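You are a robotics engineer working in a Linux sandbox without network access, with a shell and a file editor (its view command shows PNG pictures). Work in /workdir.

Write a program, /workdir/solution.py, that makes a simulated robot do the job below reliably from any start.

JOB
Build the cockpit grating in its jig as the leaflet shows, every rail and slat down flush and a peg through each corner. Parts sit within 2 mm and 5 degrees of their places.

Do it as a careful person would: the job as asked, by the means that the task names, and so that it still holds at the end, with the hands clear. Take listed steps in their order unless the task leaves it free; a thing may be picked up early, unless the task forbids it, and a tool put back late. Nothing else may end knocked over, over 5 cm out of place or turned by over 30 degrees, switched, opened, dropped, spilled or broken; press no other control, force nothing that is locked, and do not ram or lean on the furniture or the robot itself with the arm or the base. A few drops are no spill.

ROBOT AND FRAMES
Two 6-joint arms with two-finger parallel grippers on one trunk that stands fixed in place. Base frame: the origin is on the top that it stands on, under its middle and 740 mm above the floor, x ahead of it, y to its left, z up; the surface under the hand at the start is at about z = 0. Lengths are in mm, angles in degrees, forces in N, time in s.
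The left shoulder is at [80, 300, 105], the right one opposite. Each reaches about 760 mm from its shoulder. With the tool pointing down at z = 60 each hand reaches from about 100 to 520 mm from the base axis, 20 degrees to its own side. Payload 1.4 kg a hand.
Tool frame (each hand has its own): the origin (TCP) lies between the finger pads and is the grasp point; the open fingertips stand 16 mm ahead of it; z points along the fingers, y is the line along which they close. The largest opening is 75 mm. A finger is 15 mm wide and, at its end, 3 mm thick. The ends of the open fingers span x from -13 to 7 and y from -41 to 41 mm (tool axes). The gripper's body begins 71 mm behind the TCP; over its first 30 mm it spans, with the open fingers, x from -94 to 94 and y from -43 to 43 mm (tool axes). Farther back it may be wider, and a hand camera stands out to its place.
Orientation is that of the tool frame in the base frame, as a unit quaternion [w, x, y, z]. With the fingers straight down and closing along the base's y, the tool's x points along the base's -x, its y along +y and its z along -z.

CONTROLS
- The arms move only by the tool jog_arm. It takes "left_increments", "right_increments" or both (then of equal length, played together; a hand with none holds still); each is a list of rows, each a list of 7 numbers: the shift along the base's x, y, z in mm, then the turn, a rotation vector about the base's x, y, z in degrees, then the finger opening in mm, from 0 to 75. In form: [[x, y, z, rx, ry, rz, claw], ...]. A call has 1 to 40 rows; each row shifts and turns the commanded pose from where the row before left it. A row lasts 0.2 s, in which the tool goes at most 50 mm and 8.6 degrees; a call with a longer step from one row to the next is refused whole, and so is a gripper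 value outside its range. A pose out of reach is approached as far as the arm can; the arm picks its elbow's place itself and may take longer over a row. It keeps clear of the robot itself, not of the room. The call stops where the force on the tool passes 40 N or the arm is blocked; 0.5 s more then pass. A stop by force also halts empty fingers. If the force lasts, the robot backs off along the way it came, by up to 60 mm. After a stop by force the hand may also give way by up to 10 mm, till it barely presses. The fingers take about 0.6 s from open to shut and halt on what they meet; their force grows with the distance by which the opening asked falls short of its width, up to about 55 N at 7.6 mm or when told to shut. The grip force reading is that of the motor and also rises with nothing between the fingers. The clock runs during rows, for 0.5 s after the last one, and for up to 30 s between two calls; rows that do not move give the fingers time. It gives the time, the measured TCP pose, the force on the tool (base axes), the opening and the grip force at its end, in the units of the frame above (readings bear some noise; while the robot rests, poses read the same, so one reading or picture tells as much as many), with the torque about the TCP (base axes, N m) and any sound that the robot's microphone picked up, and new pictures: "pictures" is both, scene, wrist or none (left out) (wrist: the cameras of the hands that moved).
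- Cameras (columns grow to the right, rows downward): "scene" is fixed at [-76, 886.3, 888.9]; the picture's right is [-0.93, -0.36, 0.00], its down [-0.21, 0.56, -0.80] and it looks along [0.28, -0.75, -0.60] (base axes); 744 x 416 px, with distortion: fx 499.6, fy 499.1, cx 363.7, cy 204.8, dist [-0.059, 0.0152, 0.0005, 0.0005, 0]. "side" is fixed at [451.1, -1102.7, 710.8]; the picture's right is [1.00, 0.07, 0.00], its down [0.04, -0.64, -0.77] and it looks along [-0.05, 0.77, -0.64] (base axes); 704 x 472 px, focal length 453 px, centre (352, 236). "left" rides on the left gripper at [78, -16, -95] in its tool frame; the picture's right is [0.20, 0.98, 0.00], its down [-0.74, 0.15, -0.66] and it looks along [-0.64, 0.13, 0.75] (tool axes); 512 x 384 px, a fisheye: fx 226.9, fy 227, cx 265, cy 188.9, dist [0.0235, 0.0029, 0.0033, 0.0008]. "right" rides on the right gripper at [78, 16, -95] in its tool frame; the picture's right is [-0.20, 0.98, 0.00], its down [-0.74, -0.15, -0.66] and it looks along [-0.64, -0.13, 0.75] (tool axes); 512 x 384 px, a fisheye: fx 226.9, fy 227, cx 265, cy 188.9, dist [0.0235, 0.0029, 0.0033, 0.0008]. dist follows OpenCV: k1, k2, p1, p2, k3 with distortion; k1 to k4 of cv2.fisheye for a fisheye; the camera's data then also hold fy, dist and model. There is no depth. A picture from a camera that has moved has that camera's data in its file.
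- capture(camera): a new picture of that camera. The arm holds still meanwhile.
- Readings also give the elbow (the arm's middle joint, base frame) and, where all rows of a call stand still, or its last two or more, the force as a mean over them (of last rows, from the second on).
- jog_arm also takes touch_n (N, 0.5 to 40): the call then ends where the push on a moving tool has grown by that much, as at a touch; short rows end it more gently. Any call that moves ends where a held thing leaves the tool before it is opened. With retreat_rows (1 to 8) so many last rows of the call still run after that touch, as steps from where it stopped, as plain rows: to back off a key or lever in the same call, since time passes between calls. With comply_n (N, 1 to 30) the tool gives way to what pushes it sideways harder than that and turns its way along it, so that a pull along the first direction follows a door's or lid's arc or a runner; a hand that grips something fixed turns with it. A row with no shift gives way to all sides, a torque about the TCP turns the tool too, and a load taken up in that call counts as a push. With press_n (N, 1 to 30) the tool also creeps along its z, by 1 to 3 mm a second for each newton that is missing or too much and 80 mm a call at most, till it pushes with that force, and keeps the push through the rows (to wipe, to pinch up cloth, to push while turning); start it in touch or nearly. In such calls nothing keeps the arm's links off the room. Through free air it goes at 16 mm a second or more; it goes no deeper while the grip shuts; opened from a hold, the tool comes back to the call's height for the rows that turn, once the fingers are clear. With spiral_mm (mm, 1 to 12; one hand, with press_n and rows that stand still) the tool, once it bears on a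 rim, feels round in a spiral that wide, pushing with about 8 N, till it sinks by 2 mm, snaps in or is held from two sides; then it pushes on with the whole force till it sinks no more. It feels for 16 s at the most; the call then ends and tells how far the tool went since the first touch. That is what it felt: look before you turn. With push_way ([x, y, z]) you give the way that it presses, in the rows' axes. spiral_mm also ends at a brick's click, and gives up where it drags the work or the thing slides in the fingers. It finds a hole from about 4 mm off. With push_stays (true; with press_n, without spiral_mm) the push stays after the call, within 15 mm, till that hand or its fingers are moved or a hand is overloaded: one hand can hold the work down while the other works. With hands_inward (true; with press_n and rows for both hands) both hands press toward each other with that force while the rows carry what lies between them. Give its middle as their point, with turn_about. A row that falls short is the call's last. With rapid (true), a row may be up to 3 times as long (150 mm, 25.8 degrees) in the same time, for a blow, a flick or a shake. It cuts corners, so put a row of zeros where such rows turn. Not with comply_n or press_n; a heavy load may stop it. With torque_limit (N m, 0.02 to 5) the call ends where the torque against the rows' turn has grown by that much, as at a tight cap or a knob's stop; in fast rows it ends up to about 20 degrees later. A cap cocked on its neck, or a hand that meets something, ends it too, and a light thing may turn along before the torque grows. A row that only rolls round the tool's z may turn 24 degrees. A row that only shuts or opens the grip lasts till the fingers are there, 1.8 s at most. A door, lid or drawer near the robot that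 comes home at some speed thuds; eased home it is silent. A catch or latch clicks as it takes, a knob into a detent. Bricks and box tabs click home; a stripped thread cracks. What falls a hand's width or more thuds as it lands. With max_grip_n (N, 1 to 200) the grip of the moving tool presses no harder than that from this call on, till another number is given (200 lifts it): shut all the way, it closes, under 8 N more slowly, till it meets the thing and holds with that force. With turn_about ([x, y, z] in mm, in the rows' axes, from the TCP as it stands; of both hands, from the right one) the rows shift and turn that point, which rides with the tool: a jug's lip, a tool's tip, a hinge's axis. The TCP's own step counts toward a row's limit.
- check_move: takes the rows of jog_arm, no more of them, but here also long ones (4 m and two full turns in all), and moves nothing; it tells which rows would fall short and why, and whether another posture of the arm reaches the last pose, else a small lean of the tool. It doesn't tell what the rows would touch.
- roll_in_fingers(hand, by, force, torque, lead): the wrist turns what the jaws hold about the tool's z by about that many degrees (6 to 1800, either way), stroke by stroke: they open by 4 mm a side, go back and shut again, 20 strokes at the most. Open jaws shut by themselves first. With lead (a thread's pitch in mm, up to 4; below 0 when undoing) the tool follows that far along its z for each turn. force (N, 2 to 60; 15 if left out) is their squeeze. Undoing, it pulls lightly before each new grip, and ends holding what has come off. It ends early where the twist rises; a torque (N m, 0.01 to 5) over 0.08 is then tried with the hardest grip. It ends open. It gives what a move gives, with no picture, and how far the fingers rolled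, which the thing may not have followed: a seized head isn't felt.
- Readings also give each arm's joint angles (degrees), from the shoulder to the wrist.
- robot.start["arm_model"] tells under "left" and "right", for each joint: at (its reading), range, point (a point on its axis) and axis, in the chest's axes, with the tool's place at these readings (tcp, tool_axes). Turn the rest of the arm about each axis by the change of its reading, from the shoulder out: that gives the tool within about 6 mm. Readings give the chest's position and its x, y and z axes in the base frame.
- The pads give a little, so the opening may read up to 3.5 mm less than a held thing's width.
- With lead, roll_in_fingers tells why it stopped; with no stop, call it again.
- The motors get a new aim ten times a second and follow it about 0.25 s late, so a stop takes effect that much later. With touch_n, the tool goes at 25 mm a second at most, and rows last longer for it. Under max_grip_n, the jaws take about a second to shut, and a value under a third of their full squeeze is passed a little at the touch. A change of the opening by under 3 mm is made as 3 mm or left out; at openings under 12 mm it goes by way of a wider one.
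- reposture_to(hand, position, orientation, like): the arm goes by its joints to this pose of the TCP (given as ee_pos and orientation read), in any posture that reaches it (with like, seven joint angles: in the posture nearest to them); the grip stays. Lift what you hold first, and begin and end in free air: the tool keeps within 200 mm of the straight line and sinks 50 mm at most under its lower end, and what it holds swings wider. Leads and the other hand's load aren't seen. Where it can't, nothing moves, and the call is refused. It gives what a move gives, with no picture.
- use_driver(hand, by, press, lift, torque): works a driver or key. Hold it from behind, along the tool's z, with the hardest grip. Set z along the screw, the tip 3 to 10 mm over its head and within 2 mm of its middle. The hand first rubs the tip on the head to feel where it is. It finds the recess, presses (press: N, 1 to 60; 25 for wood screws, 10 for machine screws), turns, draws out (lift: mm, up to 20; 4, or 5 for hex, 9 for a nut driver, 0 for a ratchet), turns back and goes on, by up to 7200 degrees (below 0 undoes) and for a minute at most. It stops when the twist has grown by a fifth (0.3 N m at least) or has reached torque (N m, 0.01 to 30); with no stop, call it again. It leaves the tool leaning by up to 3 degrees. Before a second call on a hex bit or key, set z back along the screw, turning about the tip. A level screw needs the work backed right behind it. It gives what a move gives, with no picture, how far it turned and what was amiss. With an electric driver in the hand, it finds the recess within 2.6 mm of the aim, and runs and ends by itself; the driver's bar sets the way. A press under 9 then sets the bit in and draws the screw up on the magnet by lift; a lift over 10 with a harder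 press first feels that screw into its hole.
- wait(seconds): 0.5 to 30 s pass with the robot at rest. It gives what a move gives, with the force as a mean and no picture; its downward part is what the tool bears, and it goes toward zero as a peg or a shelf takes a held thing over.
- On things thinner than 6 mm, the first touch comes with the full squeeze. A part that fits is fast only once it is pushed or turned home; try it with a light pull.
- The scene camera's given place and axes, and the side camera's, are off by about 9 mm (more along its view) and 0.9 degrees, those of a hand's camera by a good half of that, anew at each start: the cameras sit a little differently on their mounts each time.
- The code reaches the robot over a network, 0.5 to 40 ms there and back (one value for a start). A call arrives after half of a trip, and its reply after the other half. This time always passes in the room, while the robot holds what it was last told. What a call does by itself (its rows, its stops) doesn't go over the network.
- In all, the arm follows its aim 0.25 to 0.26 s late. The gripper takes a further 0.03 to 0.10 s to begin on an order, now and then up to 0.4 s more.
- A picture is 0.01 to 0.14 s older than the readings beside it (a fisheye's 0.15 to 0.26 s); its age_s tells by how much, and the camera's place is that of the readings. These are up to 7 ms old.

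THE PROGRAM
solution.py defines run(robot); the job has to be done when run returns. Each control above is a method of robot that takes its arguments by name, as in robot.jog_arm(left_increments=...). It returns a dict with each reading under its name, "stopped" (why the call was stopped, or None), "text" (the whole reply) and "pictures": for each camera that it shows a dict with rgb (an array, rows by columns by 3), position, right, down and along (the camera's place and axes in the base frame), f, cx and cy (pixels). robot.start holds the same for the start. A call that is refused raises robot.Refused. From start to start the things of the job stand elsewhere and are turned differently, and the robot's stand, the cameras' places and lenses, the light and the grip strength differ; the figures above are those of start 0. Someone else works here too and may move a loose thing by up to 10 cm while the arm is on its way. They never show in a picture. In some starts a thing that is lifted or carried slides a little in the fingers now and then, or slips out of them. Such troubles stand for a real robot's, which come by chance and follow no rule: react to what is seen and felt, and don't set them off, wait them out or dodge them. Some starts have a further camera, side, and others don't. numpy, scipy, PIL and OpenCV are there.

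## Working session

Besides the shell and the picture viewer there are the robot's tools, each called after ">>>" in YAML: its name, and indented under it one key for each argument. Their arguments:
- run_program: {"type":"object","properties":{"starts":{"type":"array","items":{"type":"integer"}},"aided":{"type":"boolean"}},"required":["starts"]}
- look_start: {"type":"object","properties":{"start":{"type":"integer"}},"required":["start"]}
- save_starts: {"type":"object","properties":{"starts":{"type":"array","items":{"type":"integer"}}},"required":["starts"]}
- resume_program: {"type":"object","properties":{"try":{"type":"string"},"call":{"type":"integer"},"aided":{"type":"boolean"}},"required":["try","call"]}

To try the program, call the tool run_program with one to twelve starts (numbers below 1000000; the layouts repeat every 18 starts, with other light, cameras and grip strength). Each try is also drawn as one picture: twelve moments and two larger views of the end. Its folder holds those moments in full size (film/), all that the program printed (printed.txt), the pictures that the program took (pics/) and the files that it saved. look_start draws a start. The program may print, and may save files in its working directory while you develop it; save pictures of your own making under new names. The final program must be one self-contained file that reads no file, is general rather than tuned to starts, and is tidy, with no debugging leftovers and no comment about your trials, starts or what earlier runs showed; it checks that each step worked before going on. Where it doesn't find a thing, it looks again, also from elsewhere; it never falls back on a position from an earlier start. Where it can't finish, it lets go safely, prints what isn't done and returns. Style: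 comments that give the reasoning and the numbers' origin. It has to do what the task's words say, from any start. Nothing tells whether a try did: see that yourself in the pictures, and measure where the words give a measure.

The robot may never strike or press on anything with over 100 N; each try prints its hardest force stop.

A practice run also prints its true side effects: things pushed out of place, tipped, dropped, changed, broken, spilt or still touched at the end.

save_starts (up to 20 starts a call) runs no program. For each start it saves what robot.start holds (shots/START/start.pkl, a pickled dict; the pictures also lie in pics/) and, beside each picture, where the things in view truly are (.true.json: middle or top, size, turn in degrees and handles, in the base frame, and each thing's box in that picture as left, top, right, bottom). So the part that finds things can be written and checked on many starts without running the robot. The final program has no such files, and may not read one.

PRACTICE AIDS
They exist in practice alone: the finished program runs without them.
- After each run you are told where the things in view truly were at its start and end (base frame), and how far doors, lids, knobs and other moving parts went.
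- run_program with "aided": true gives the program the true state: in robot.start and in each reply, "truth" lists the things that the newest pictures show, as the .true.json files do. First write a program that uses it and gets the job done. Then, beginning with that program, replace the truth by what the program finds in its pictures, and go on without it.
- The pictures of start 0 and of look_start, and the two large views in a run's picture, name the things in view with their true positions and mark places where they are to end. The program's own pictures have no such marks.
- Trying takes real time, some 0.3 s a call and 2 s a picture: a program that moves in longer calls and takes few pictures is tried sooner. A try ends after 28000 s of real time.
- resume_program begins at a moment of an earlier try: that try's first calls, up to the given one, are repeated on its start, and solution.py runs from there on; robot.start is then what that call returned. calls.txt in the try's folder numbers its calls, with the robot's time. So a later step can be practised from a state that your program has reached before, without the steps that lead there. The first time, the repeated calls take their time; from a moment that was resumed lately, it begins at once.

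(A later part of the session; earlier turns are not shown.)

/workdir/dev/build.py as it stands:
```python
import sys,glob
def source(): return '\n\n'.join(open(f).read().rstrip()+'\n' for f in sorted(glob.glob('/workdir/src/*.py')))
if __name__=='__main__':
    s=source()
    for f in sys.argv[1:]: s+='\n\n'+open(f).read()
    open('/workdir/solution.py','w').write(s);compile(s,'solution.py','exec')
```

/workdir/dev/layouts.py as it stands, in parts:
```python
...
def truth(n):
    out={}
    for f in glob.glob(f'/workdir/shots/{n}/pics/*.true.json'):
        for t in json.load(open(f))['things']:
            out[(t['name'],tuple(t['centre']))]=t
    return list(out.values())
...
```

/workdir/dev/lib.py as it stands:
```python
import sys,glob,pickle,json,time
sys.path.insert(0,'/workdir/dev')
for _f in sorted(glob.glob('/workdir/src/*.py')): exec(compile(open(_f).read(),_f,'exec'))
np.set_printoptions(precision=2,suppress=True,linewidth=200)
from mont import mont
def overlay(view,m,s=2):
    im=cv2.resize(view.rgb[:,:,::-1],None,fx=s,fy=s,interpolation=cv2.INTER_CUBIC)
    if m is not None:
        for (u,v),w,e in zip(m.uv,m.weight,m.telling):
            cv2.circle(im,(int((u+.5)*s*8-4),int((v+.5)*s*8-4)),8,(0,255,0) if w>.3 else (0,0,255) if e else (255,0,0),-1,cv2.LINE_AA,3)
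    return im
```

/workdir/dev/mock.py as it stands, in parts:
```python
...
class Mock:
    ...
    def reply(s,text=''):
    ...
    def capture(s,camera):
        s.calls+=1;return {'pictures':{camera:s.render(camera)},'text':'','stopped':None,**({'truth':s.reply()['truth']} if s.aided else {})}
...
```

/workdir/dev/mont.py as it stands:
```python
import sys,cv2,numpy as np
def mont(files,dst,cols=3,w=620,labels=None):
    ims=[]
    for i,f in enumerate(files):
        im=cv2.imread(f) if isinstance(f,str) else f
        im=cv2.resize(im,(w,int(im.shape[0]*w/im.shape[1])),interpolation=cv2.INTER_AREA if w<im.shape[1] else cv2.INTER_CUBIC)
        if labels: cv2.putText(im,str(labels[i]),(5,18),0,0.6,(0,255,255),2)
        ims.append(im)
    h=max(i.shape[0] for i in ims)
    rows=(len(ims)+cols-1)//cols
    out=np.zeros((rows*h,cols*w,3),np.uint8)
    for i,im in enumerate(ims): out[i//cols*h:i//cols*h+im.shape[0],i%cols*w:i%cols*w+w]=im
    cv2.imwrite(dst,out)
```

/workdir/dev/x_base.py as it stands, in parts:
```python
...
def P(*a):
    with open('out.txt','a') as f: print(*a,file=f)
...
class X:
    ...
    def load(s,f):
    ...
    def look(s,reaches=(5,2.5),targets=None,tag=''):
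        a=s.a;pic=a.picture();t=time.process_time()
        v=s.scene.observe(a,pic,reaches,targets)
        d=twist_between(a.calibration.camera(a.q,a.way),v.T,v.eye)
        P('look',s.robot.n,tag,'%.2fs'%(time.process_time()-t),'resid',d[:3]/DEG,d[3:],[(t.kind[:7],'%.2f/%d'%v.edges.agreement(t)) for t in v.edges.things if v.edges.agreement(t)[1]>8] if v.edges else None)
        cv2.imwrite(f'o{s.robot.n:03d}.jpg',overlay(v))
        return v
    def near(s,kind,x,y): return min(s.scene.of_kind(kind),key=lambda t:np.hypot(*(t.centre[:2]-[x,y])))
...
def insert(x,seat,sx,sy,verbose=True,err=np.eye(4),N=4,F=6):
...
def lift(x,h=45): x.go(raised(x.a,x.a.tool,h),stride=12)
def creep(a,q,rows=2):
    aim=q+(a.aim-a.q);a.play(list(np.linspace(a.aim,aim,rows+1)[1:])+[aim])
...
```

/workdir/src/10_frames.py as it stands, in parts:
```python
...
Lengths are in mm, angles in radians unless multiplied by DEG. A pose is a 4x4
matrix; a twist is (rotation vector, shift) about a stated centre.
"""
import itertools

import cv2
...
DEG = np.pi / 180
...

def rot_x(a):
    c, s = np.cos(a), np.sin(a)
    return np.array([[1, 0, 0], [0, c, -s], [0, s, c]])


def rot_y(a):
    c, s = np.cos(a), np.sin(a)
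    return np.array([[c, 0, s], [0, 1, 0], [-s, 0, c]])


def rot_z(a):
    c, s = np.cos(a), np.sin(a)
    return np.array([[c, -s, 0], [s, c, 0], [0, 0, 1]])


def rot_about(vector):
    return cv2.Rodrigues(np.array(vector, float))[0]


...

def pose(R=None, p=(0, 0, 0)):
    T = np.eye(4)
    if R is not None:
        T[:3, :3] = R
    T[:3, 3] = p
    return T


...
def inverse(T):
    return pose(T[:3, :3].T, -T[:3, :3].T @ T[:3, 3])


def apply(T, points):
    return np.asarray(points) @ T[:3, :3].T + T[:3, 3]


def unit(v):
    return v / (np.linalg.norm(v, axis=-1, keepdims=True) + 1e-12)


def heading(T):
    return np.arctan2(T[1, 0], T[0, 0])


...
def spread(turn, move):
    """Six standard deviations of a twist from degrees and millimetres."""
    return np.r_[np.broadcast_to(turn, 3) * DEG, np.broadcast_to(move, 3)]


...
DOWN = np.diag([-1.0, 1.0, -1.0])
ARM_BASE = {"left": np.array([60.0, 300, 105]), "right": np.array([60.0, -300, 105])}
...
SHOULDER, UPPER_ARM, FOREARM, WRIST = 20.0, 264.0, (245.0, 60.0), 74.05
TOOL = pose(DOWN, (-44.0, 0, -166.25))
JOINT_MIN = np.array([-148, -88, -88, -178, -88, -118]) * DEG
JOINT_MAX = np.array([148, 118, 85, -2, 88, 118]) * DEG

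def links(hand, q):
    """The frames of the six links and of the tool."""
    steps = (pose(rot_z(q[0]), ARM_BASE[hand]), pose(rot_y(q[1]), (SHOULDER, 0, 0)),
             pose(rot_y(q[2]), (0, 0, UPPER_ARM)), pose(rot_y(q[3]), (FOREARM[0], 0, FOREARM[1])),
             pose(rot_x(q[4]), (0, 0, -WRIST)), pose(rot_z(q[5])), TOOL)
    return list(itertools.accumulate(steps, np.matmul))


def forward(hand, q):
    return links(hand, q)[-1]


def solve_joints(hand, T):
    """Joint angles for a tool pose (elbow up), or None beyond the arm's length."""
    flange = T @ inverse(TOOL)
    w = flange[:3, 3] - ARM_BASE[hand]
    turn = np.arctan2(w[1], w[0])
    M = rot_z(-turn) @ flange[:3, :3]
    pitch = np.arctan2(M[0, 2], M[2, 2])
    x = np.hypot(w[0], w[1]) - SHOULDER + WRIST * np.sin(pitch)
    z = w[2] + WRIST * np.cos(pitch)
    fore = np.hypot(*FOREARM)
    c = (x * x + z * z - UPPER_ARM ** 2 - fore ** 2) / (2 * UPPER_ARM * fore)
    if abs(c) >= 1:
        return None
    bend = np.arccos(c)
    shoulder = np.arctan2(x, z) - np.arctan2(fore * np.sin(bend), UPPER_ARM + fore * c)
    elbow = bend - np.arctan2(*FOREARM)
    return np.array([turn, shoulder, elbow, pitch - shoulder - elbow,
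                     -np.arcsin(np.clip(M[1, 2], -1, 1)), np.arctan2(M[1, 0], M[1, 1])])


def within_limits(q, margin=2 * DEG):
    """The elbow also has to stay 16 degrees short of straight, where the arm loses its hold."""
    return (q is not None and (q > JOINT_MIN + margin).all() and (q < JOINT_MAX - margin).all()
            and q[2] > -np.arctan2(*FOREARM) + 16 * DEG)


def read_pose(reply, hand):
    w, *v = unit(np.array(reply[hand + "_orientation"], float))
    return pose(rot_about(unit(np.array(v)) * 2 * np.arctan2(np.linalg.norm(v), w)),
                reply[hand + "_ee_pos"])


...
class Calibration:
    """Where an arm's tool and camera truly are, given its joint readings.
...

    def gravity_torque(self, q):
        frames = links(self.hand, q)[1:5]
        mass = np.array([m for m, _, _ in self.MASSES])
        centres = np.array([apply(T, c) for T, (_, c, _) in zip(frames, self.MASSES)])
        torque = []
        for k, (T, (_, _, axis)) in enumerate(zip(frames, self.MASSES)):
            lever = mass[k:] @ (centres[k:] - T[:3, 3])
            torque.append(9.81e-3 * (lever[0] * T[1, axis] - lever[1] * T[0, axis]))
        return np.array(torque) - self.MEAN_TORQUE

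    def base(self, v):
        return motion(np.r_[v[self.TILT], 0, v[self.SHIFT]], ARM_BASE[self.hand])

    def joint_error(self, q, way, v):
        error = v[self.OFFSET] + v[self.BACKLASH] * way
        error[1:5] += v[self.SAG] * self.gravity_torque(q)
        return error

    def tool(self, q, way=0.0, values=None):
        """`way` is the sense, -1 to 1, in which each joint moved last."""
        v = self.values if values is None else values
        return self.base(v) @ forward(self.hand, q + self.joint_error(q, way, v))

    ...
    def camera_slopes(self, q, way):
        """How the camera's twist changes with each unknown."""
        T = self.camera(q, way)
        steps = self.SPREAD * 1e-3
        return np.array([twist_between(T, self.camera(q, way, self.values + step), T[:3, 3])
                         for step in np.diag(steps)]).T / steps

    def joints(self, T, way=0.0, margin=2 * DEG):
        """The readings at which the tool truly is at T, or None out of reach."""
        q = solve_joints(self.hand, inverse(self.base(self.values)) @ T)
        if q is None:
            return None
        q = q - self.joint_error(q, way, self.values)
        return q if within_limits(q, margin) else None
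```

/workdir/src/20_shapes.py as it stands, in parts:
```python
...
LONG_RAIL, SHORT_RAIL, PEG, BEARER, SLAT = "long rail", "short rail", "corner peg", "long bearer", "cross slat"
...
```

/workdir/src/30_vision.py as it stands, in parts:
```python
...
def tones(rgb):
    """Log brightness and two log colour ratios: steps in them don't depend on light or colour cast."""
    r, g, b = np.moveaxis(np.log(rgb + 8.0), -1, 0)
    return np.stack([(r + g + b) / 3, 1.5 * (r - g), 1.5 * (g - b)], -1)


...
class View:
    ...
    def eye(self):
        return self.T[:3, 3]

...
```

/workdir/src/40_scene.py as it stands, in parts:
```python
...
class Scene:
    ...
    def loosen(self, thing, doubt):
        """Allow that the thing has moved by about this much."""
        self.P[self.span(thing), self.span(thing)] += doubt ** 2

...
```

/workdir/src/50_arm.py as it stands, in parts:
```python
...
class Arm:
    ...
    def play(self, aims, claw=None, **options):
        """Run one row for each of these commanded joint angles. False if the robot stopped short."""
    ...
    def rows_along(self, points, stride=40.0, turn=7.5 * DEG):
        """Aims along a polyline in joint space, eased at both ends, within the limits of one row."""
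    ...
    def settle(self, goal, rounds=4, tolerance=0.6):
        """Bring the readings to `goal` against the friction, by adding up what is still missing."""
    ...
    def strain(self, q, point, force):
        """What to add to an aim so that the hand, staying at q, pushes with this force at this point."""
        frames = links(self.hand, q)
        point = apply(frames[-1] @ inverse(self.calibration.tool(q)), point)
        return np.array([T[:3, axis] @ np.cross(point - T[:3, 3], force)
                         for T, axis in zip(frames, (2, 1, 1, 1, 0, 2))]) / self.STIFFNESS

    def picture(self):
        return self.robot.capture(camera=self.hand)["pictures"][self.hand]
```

```bash
cd /workdir && cat > dev/t13.py <<'E'
import sys;sys.path.insert(0,'dev')
from layouts import *
for n in range(18):
    o=[]
    for t in truth(n):
        c=np.array(t['centre'][:2]);b=min(([60,300],[60,-300]),key=lambda b:np.hypot(*(c-b)));d=c-b;r=np.hypot(*d)
        ang=abs((t['yaw']-np.degrees(np.arctan2(d[1],d[0]))+90)%180-90)
        if r>545 or r<150: o.append('%s %.0f'%(t['name'][-4:],r)+('' if 'peg' in t['name'] else '/%.0f'%ang))
    print(n,', '.join(o))
E
python dev/t13.py
cat > dev/x9.py <<'E'
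def drag(x,t,off,spin,N,dist,along=0):
    a=x.a
    def path():
        c=apply(t.T,[along,0,20]);u=unit((c-ARM_BASE['right'])*[1,1,0]);n=t.T[:3,1]*np.sign(t.T[:3,1]@u)
        return c+n*off,n,np.arctan2(u[1],u[0])
    def q(p):
        for tilt in np.arange(30,75,.5):
            R=rot_z(az)@rot_y(-tilt*DEG)@rot_z(spin*DEG)@DOWN
            s=a.calibration.joints(pose(R,p-R@[4,0,18.3]),a.way)
            if s is not None: q.tilt=tilt;return s
    p,n,az=path();a.play(a.rows_along([q(p+[0,0,60]-n*40)],40));x.look((20,12,7,4,2))
    p,n,az=path();a.play(a.rows_along([q(p+[0,0,20])],15));a.settle(q(p+[0,0,20]),2);x.look((8,4,2))
    p,n,az=path()
    for z in (12,5,-2): creep(a,q(p+[0,0,z]))
    lag=a.aim-a.q;p=p-[0,0,6]
    P('before',apply(inverse(t.T)@a.tool,[4,0,18.3]),q.tilt,lag/DEG)
    def aim(p,F,k=1): return q(p)+k*lag+a.strain(q(p),p,F)
    a.play(list(np.linspace(a.aim,aim(p,[0,0,-N]),5)[1:])+[aim(p,[0,0,-N])])
    P('pressed',apply(inverse(t.T)@a.tool,[4,0,18.3]),a.reply['right_contact_force']);a.picture()
    a.play([aim(p-n*d,[0,0,-N],max(0,1-d/30)) for d in np.linspace(0,dist,int(dist/4))]+[aim(p-n*dist,[0,0,-N],0)]*2)
    tip=apply(a.tool,[4,0,18.3]);P('dragged',tip-p,a.reply.get('right_mean force'),q.tilt)
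    a.picture()
    a.play(a.rows_along([q(tip+[0,0,50]+n*10)],12))
    c=min([k for k in a.robot.capture(camera='right')['truth'] if k['name']==t.kind],key=lambda k:np.linalg.norm(k['centre']-t.centre));P('  was',t.centre,heading(t.T)/DEG,'truth',c['centre'],c['yaw'],c['tilt'],c['foot_top_z'])
    t.T=pose(rot_z(c['yaw']*DEG),(*c['centre'][:2],0));x.scene.loosen(t,spread([.1,.1,2],[2,2,.1]))
def run(robot):
    x=X(robot);x.load('015_start0/state_300.pkl');a=x.a
    lift(x,60);a.play([a.aim],0)
    a.play(a.rows_along([np.array([-40,25,-15,-50,0,0])*DEG],45,8*DEG))
    t=x.near(SLAT,753,-488);s=-np.sign(t.T[1,0])
    drag(x,t,26,90,2,70,25*s)
    drag(x,t,26,60,1,60,25*s)
    a.play(a.rows_along([np.array([-40,25,-15,-50,0,0])*DEG],45,8*DEG))
    t=x.near(SLAT,440,-700)
    drag(x,t,22,0,1,80)
E
python dev/build.py dev/x_base.py dev/x9.py;python dev/mock.py 0 aided | tail -1
```

```text
0  peg 607, slat 718/87, slat 552/66
1 rail 148/84,  peg 642, slat 584/75
2 slat 648/63
3 rail 138/82,  peg 123,  peg 582, slat 647/6, slat 711/36
4  peg 615,  peg 634
5  peg 117,  peg 573,  peg 578, slat 703/47
6  peg 620,  peg 567, slat 676/69, slat 742/56
7  peg 122,  peg 695,  peg 628
8  peg 605
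9 rail 137/72, slat 661/12, slat 565/37, slat 646/31
10 arer 592/89, slat 657/71, slat 566/63
11  peg 655, slat 668/87
12  peg 648, slat 619/39, slat 552/61
13  peg 610, slat 716/1
14  peg 619, slat 114/63, slat 658/29
15  peg 636,  peg 613, slat 116/79
16  peg 554, slat 573/11, slat 137/50, slat 643/84
17  peg 631, slat 653/50, slat 609/6
mock done: calls 49 pics 17 sim s 60 real 2
```

>>> resume_program:
  try: "015_start0"
  call: 300
  aided: true

```text
start 0: the program ran to its end; ended at 414 s after 49 calls; force stops 0; side effects: none; picture: runs/021_start0/film.png
truly, at the start (base frame, mm): long rail middle [365.0, -28.0, 10.0], turned -177.0 degrees; long rail middle [399.0, 43.0, 10.0], turned -4.0 degrees; short rail middle [165.0, -489.0, 10.0], turned -41.0 degrees; short rail middle [312.0, -486.0, 10.0], turned -94.0 degrees; corner peg middle [218.0, -277.0, 17.0], turned -162.0 degrees; corner peg middle [394.0, -623.0, 17.0], turned 140.0 degrees; corner peg middle [243.0, -615.0, 17.0], turned 78.0 degrees; corner peg middle [552.0, -656.0, 17.0], turned -15.0 degrees; long bearer middle [495.0, 136.0, 10.0], turned 7.0 degrees; long bearer middle [483.0, 202.0, 10.0], turned 3.0 degrees; long bearer middle [319.0, 312.0, 10.0], turned -177.0 degrees; cross slat middle [753.0, -488.0, 10.0], turned 78.0 degrees; cross slat middle [440.0, -700.0, 10.0], turned 20.0 degrees; cross slat middle [450.0, -422.0, 10.0], turned -81.0 degrees; cross slat middle [529.0, -407.0, 10.0], turned 91.0 degrees; cross slat middle [386.0, -466.0, 10.0], turned 81.0 degrees
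truly, at the end (base frame, mm): long rail middle [396.0, -99.0, 22.0], turned -180.0 degrees; long rail middle [395.0, -281.0, 22.0], turned 0.0 degrees; short rail middle [527.0, -190.0, 22.0], turned 90.0 degrees; short rail middle [263.0, -189.0, 22.0], turned -90.0 degrees; corner peg middle [192.0, -246.0, 6.0], turned -15.0 degrees; corner peg middle [527.0, -99.0, 29.0], turned -147.0 degrees; corner peg middle [263.0, -99.0, 29.0], turned -177.0 degrees; corner peg middle [552.0, -656.0, 17.0], turned -15.0 degrees; long bearer middle [495.0, 136.0, 10.0], turned 7.0 degrees; long bearer middle [483.0, 202.0, 10.0], turned 3.0 degrees; long bearer middle [319.0, 312.0, 10.0], turned -177.0 degrees; cross slat middle [650.0, -459.0, 10.0], turned 65.0 degrees; cross slat middle [418.0, -632.0, 10.0], turned 8.0 degrees; cross slat middle [450.0, -422.0, 10.0], turned -81.0 degrees; cross slat middle [529.0, -407.0, 10.0], turned 91.0 degrees; cross slat middle [386.0, -466.0, 10.0], turned 81.0 degrees
```

```bash
cd /workdir && cat runs/021_start0/out.txt | grep -v look| cut -c1-170; python -c "
import sys,glob;sys.path.insert(0,'dev')
from mont import mont
f=sorted(glob.glob('runs/021_start0/pics/*right.png'));f=f[-15:];mont([f[i] for i in (2,3,4,7,8,9,12,13,14)],'dev/a.png',3,400)"
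```

```text
before [-24.23 -25.95  14.09] 54.5 [-0.06 -0.31  0.69  0.55  0.14 -0.4 ]
pressed [-23.7  -24.17  13.43] [2.3, -1.1, 1.2]
dragged [-63.23  18.14  -3.05] [0.2, -0.14, 2.43] 35.5
  was [ 753.48 -488.17    9.93] 78.10745008764624 truth [691.0, -471.0, 10.0] 77.0 0 [0.0, 20.0]
before [-24.87 -26.93  26.3 ] 42.5 [-0.26 -0.53  0.82  0.13 -0.21 -0.38]
pressed [-24.97 -23.31  11.54] [-4.7, 2.1, -0.3]
dragged [-50.31  14.36  -5.04] [4.25, -0.67, 1.67] 30.0
  was [ 693.37 -471.94   10.04] 76.37108892503555 truth [650.0, -459.0, 10.0] 65.0 0 [0.0, 20.0]
before [ -0.73 -20.26  10.05] 30.0 [-0.36 -0.98 -0.24  0.29  0.27  0.3 ]
pressed [ -1.81 -18.11   8.64] [3.2, -2.8, -0.3]
dragged [-26.72  69.52  -5.81] [2.53, -4.32, 1.46] 30.0
  was [ 440.08 -700.28    9.97] 19.650818239954262 truth [418.0, -632.0, 10.0] 8.0 0 [0.0, 20.0]
```

```bash
cd /workdir
python - <<'E'
s=open('src/10_frames.py').read()
a=s.index("def rot_x(a):");b=s.index("def rot_about(vector):")
s=s[:a]+'''def rot_axis(axis, angle):
    i, j = (axis + 1) % 3, (axis + 2) % 3
    R = np.zeros(np.shape(angle) + (3, 3))
    R[..., axis, axis] = 1
    R[..., i, i] = R[..., j, j] = np.cos(angle)
    R[..., j, i] = np.sin(angle)
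    R[..., i, j] = -R[..., j, i]
    return R


rot_x, rot_y, rot_z = (functools.partial(rot_axis, axis) for axis in range(3))


'''+s[b:]
s=s.replace("import itertools\n","import functools\nimport itertools\n")
s=s.replace("""matrix; a twist is (rotation vector, shift) about a stated centre.""","""matrix; a twist is (rotation vector, shift) about a stated centre. Most helpers
also take whole stacks of poses, with NaN for what is out of reach.""")
a=s.index("def pose(R=None");b=s.index("def unit(v):")
s=s[:a]+'''def pose(R=np.eye(3), p=(0, 0, 0)):
    T = np.zeros(np.broadcast_shapes(R.shape[:-2], np.shape(p)[:-1]) + (4, 4))
    T[..., :3, :3], T[..., :3, 3], T[..., 3, 3] = R, p, 1
    return T


def shift(x=0.0, y=0.0, z=0.0):
    return pose(p=np.stack(np.broadcast_arrays(x, y, z), -1))


def inverse(T):
    R = np.swapaxes(T[..., :3, :3], -1, -2)
    return pose(R, -(R @ T[..., :3, 3:])[..., 0])


def apply(T, points):
    turned = points @ np.swapaxes(T[..., :3, :3], -1, -2)
    return turned + (T[..., :3, 3] if np.ndim(points) == 1 else T[..., None, :3, 3])


'''+s[b:]
a=s.index("def links(hand, q):");b=s.index("def read_pose(reply, hand):")
s=s[:a]+'''def links(hand, q):
    """The frames of the six links and of the tool."""
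    q = np.moveaxis(q, -1, 0)
    steps = (pose(rot_z(q[0]), ARM_BASE[hand]), pose(rot_y(q[1]), (SHOULDER, 0, 0)),
             pose(rot_y(q[2]), (0, 0, UPPER_ARM)), pose(rot_y(q[3]), (FOREARM[0], 0, FOREARM[1])),
             pose(rot_x(q[4]), (0, 0, -WRIST)), pose(rot_z(q[5])), TOOL)
    return list(itertools.accumulate(steps, np.matmul))


def forward(hand, q):
    return links(hand, q)[-1]


def solve_joints(hand, T):
    """Joint angles for a tool pose, with the elbow up."""
    flange = T @ inverse(TOOL)
    wx, wy, wz = np.moveaxis(flange[..., :3, 3] - ARM_BASE[hand], -1, 0)
    turn = np.arctan2(wy, wx)
    M = rot_z(-turn) @ flange[..., :3, :3]
    pitch = np.arctan2(M[..., 0, 2], M[..., 2, 2])
    x = np.hypot(wx, wy) - SHOULDER + WRIST * np.sin(pitch)
    z = wz + WRIST * np.cos(pitch)
    fore = np.hypot(*FOREARM)
    c = (x * x + z * z - UPPER_ARM ** 2 - fore ** 2) / (2 * UPPER_ARM * fore)
    bend = np.arccos(np.where(np.abs(c) < 1, c, np.nan))
    shoulder = np.arctan2(x, z) - np.arctan2(fore * np.sin(bend), UPPER_ARM + fore * c)
    elbow = bend - np.arctan2(*FOREARM)
    return np.stack([turn, shoulder, elbow, pitch - shoulder - elbow,
                     -np.arcsin(np.clip(M[..., 1, 2], -1, 1)), np.arctan2(M[..., 1, 0], M[..., 1, 1])], -1)


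def joint_room(q):
    """How far the joint nearest to a limit is from it."""
    return np.nan_to_num(np.minimum(q - JOINT_MIN, JOINT_MAX - q).min(-1), nan=-1.0)


'''+s[b:]
s=s.replace("JOINT_MIN = np.array([-148, -88, -88, -178, -88, -118]) * DEG","# The elbow is straight at -76 degrees; close to that the arm's joints no longer follow from the tool's pose.\nJOINT_MIN = np.array([-148, -88, -63, -178, -88, -118]) * DEG")
a=s.index("    def gravity_torque(self, q):");b=s.index("    def base(self, v):")
s=s[:a]+'''    def gravity_torque(self, q):
        frames = links(self.hand, q)[1:5]
        torque, mass, moment = [], 0, 0
        for T, (m, centre, axis) in zip(frames[::-1], self.MASSES[::-1]):
            mass, moment = mass + m, moment + m * apply(T, centre)
            lever = moment - mass * T[..., :3, 3]
            torque.insert(0, 9.81e-3 * (lever[..., 0] * T[..., 1, axis] - lever[..., 1] * T[..., 0, axis]))
        return np.stack(torque, -1) - self.MEAN_TORQUE

'''+s[b:]
s=s.replace("""        error = v[self.OFFSET] + v[self.BACKLASH] * way
        error[1:5] += v[self.SAG] * self.gravity_torque(q)
""","""        error = np.zeros(np.shape(q)) + v[self.OFFSET] + v[self.BACKLASH] * way
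        error[..., 1:5] += v[self.SAG] * self.gravity_torque(q)
""")
a=s.index("    def joints(self, T, way=0.0")
s=s[:a]+'''    def joints(self, T, way=0.0):
        """The readings at which the tool truly is at T."""
        q = solve_joints(self.hand, inverse(self.base(self.values)) @ T)
        return q - self.joint_error(q, way, self.values)
'''
open('src/10_frames.py','w').write(s)
E
cat > dev/t14.py <<'E'
exec(open('/workdir/dev/lib.py').read())
c=Calibration('right');c.values=np.random.randn(27)*Calibration.SPREAD*.5
q=np.random.uniform(-.5,.5,(1000,6))+[0,.5,0,-1,0,0]
t=time.time();T=c.tool(q);q2=c.joints(T);print(time.time()-t,np.nanmax(np.abs(q2-q))/DEG,np.isnan(q2).any(1).sum())
t=time.time();c.camera_slopes(q[0],0);print(time.time()-t)
S=pickle.load(open('runs/016_start0/survey.pkl','rb'))
for s in (S[2],S[9]):
  rgb=cv2.GaussianBlur(s['picture']['rgb'].astype(np.float32),(0,0),.7);t=tones(rgb)
  cv2.imwrite('dev/%s.png'%('a' if s is S[2] else 'b'),np.hstack([(t[...,1]+t[...,2]+.6)*130,(t[...,2]-t[...,1]+.3)*400,(t[...,0]-3)*100]).clip(0,255))
cv2.imwrite('dev/a.png',np.vstack([cv2.imread('dev/a.png'),cv2.imread('dev/b.png')]))
E
python dev/t14.py
```

```text
0.003826618194580078 0.008575913275578599 0
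0.0060272216796875[ WARN:0@0.298] global loadsave.cpp:1063 imwrite_ Unsupported depth image for selected encoder is fallbacked to CV_8U.
```

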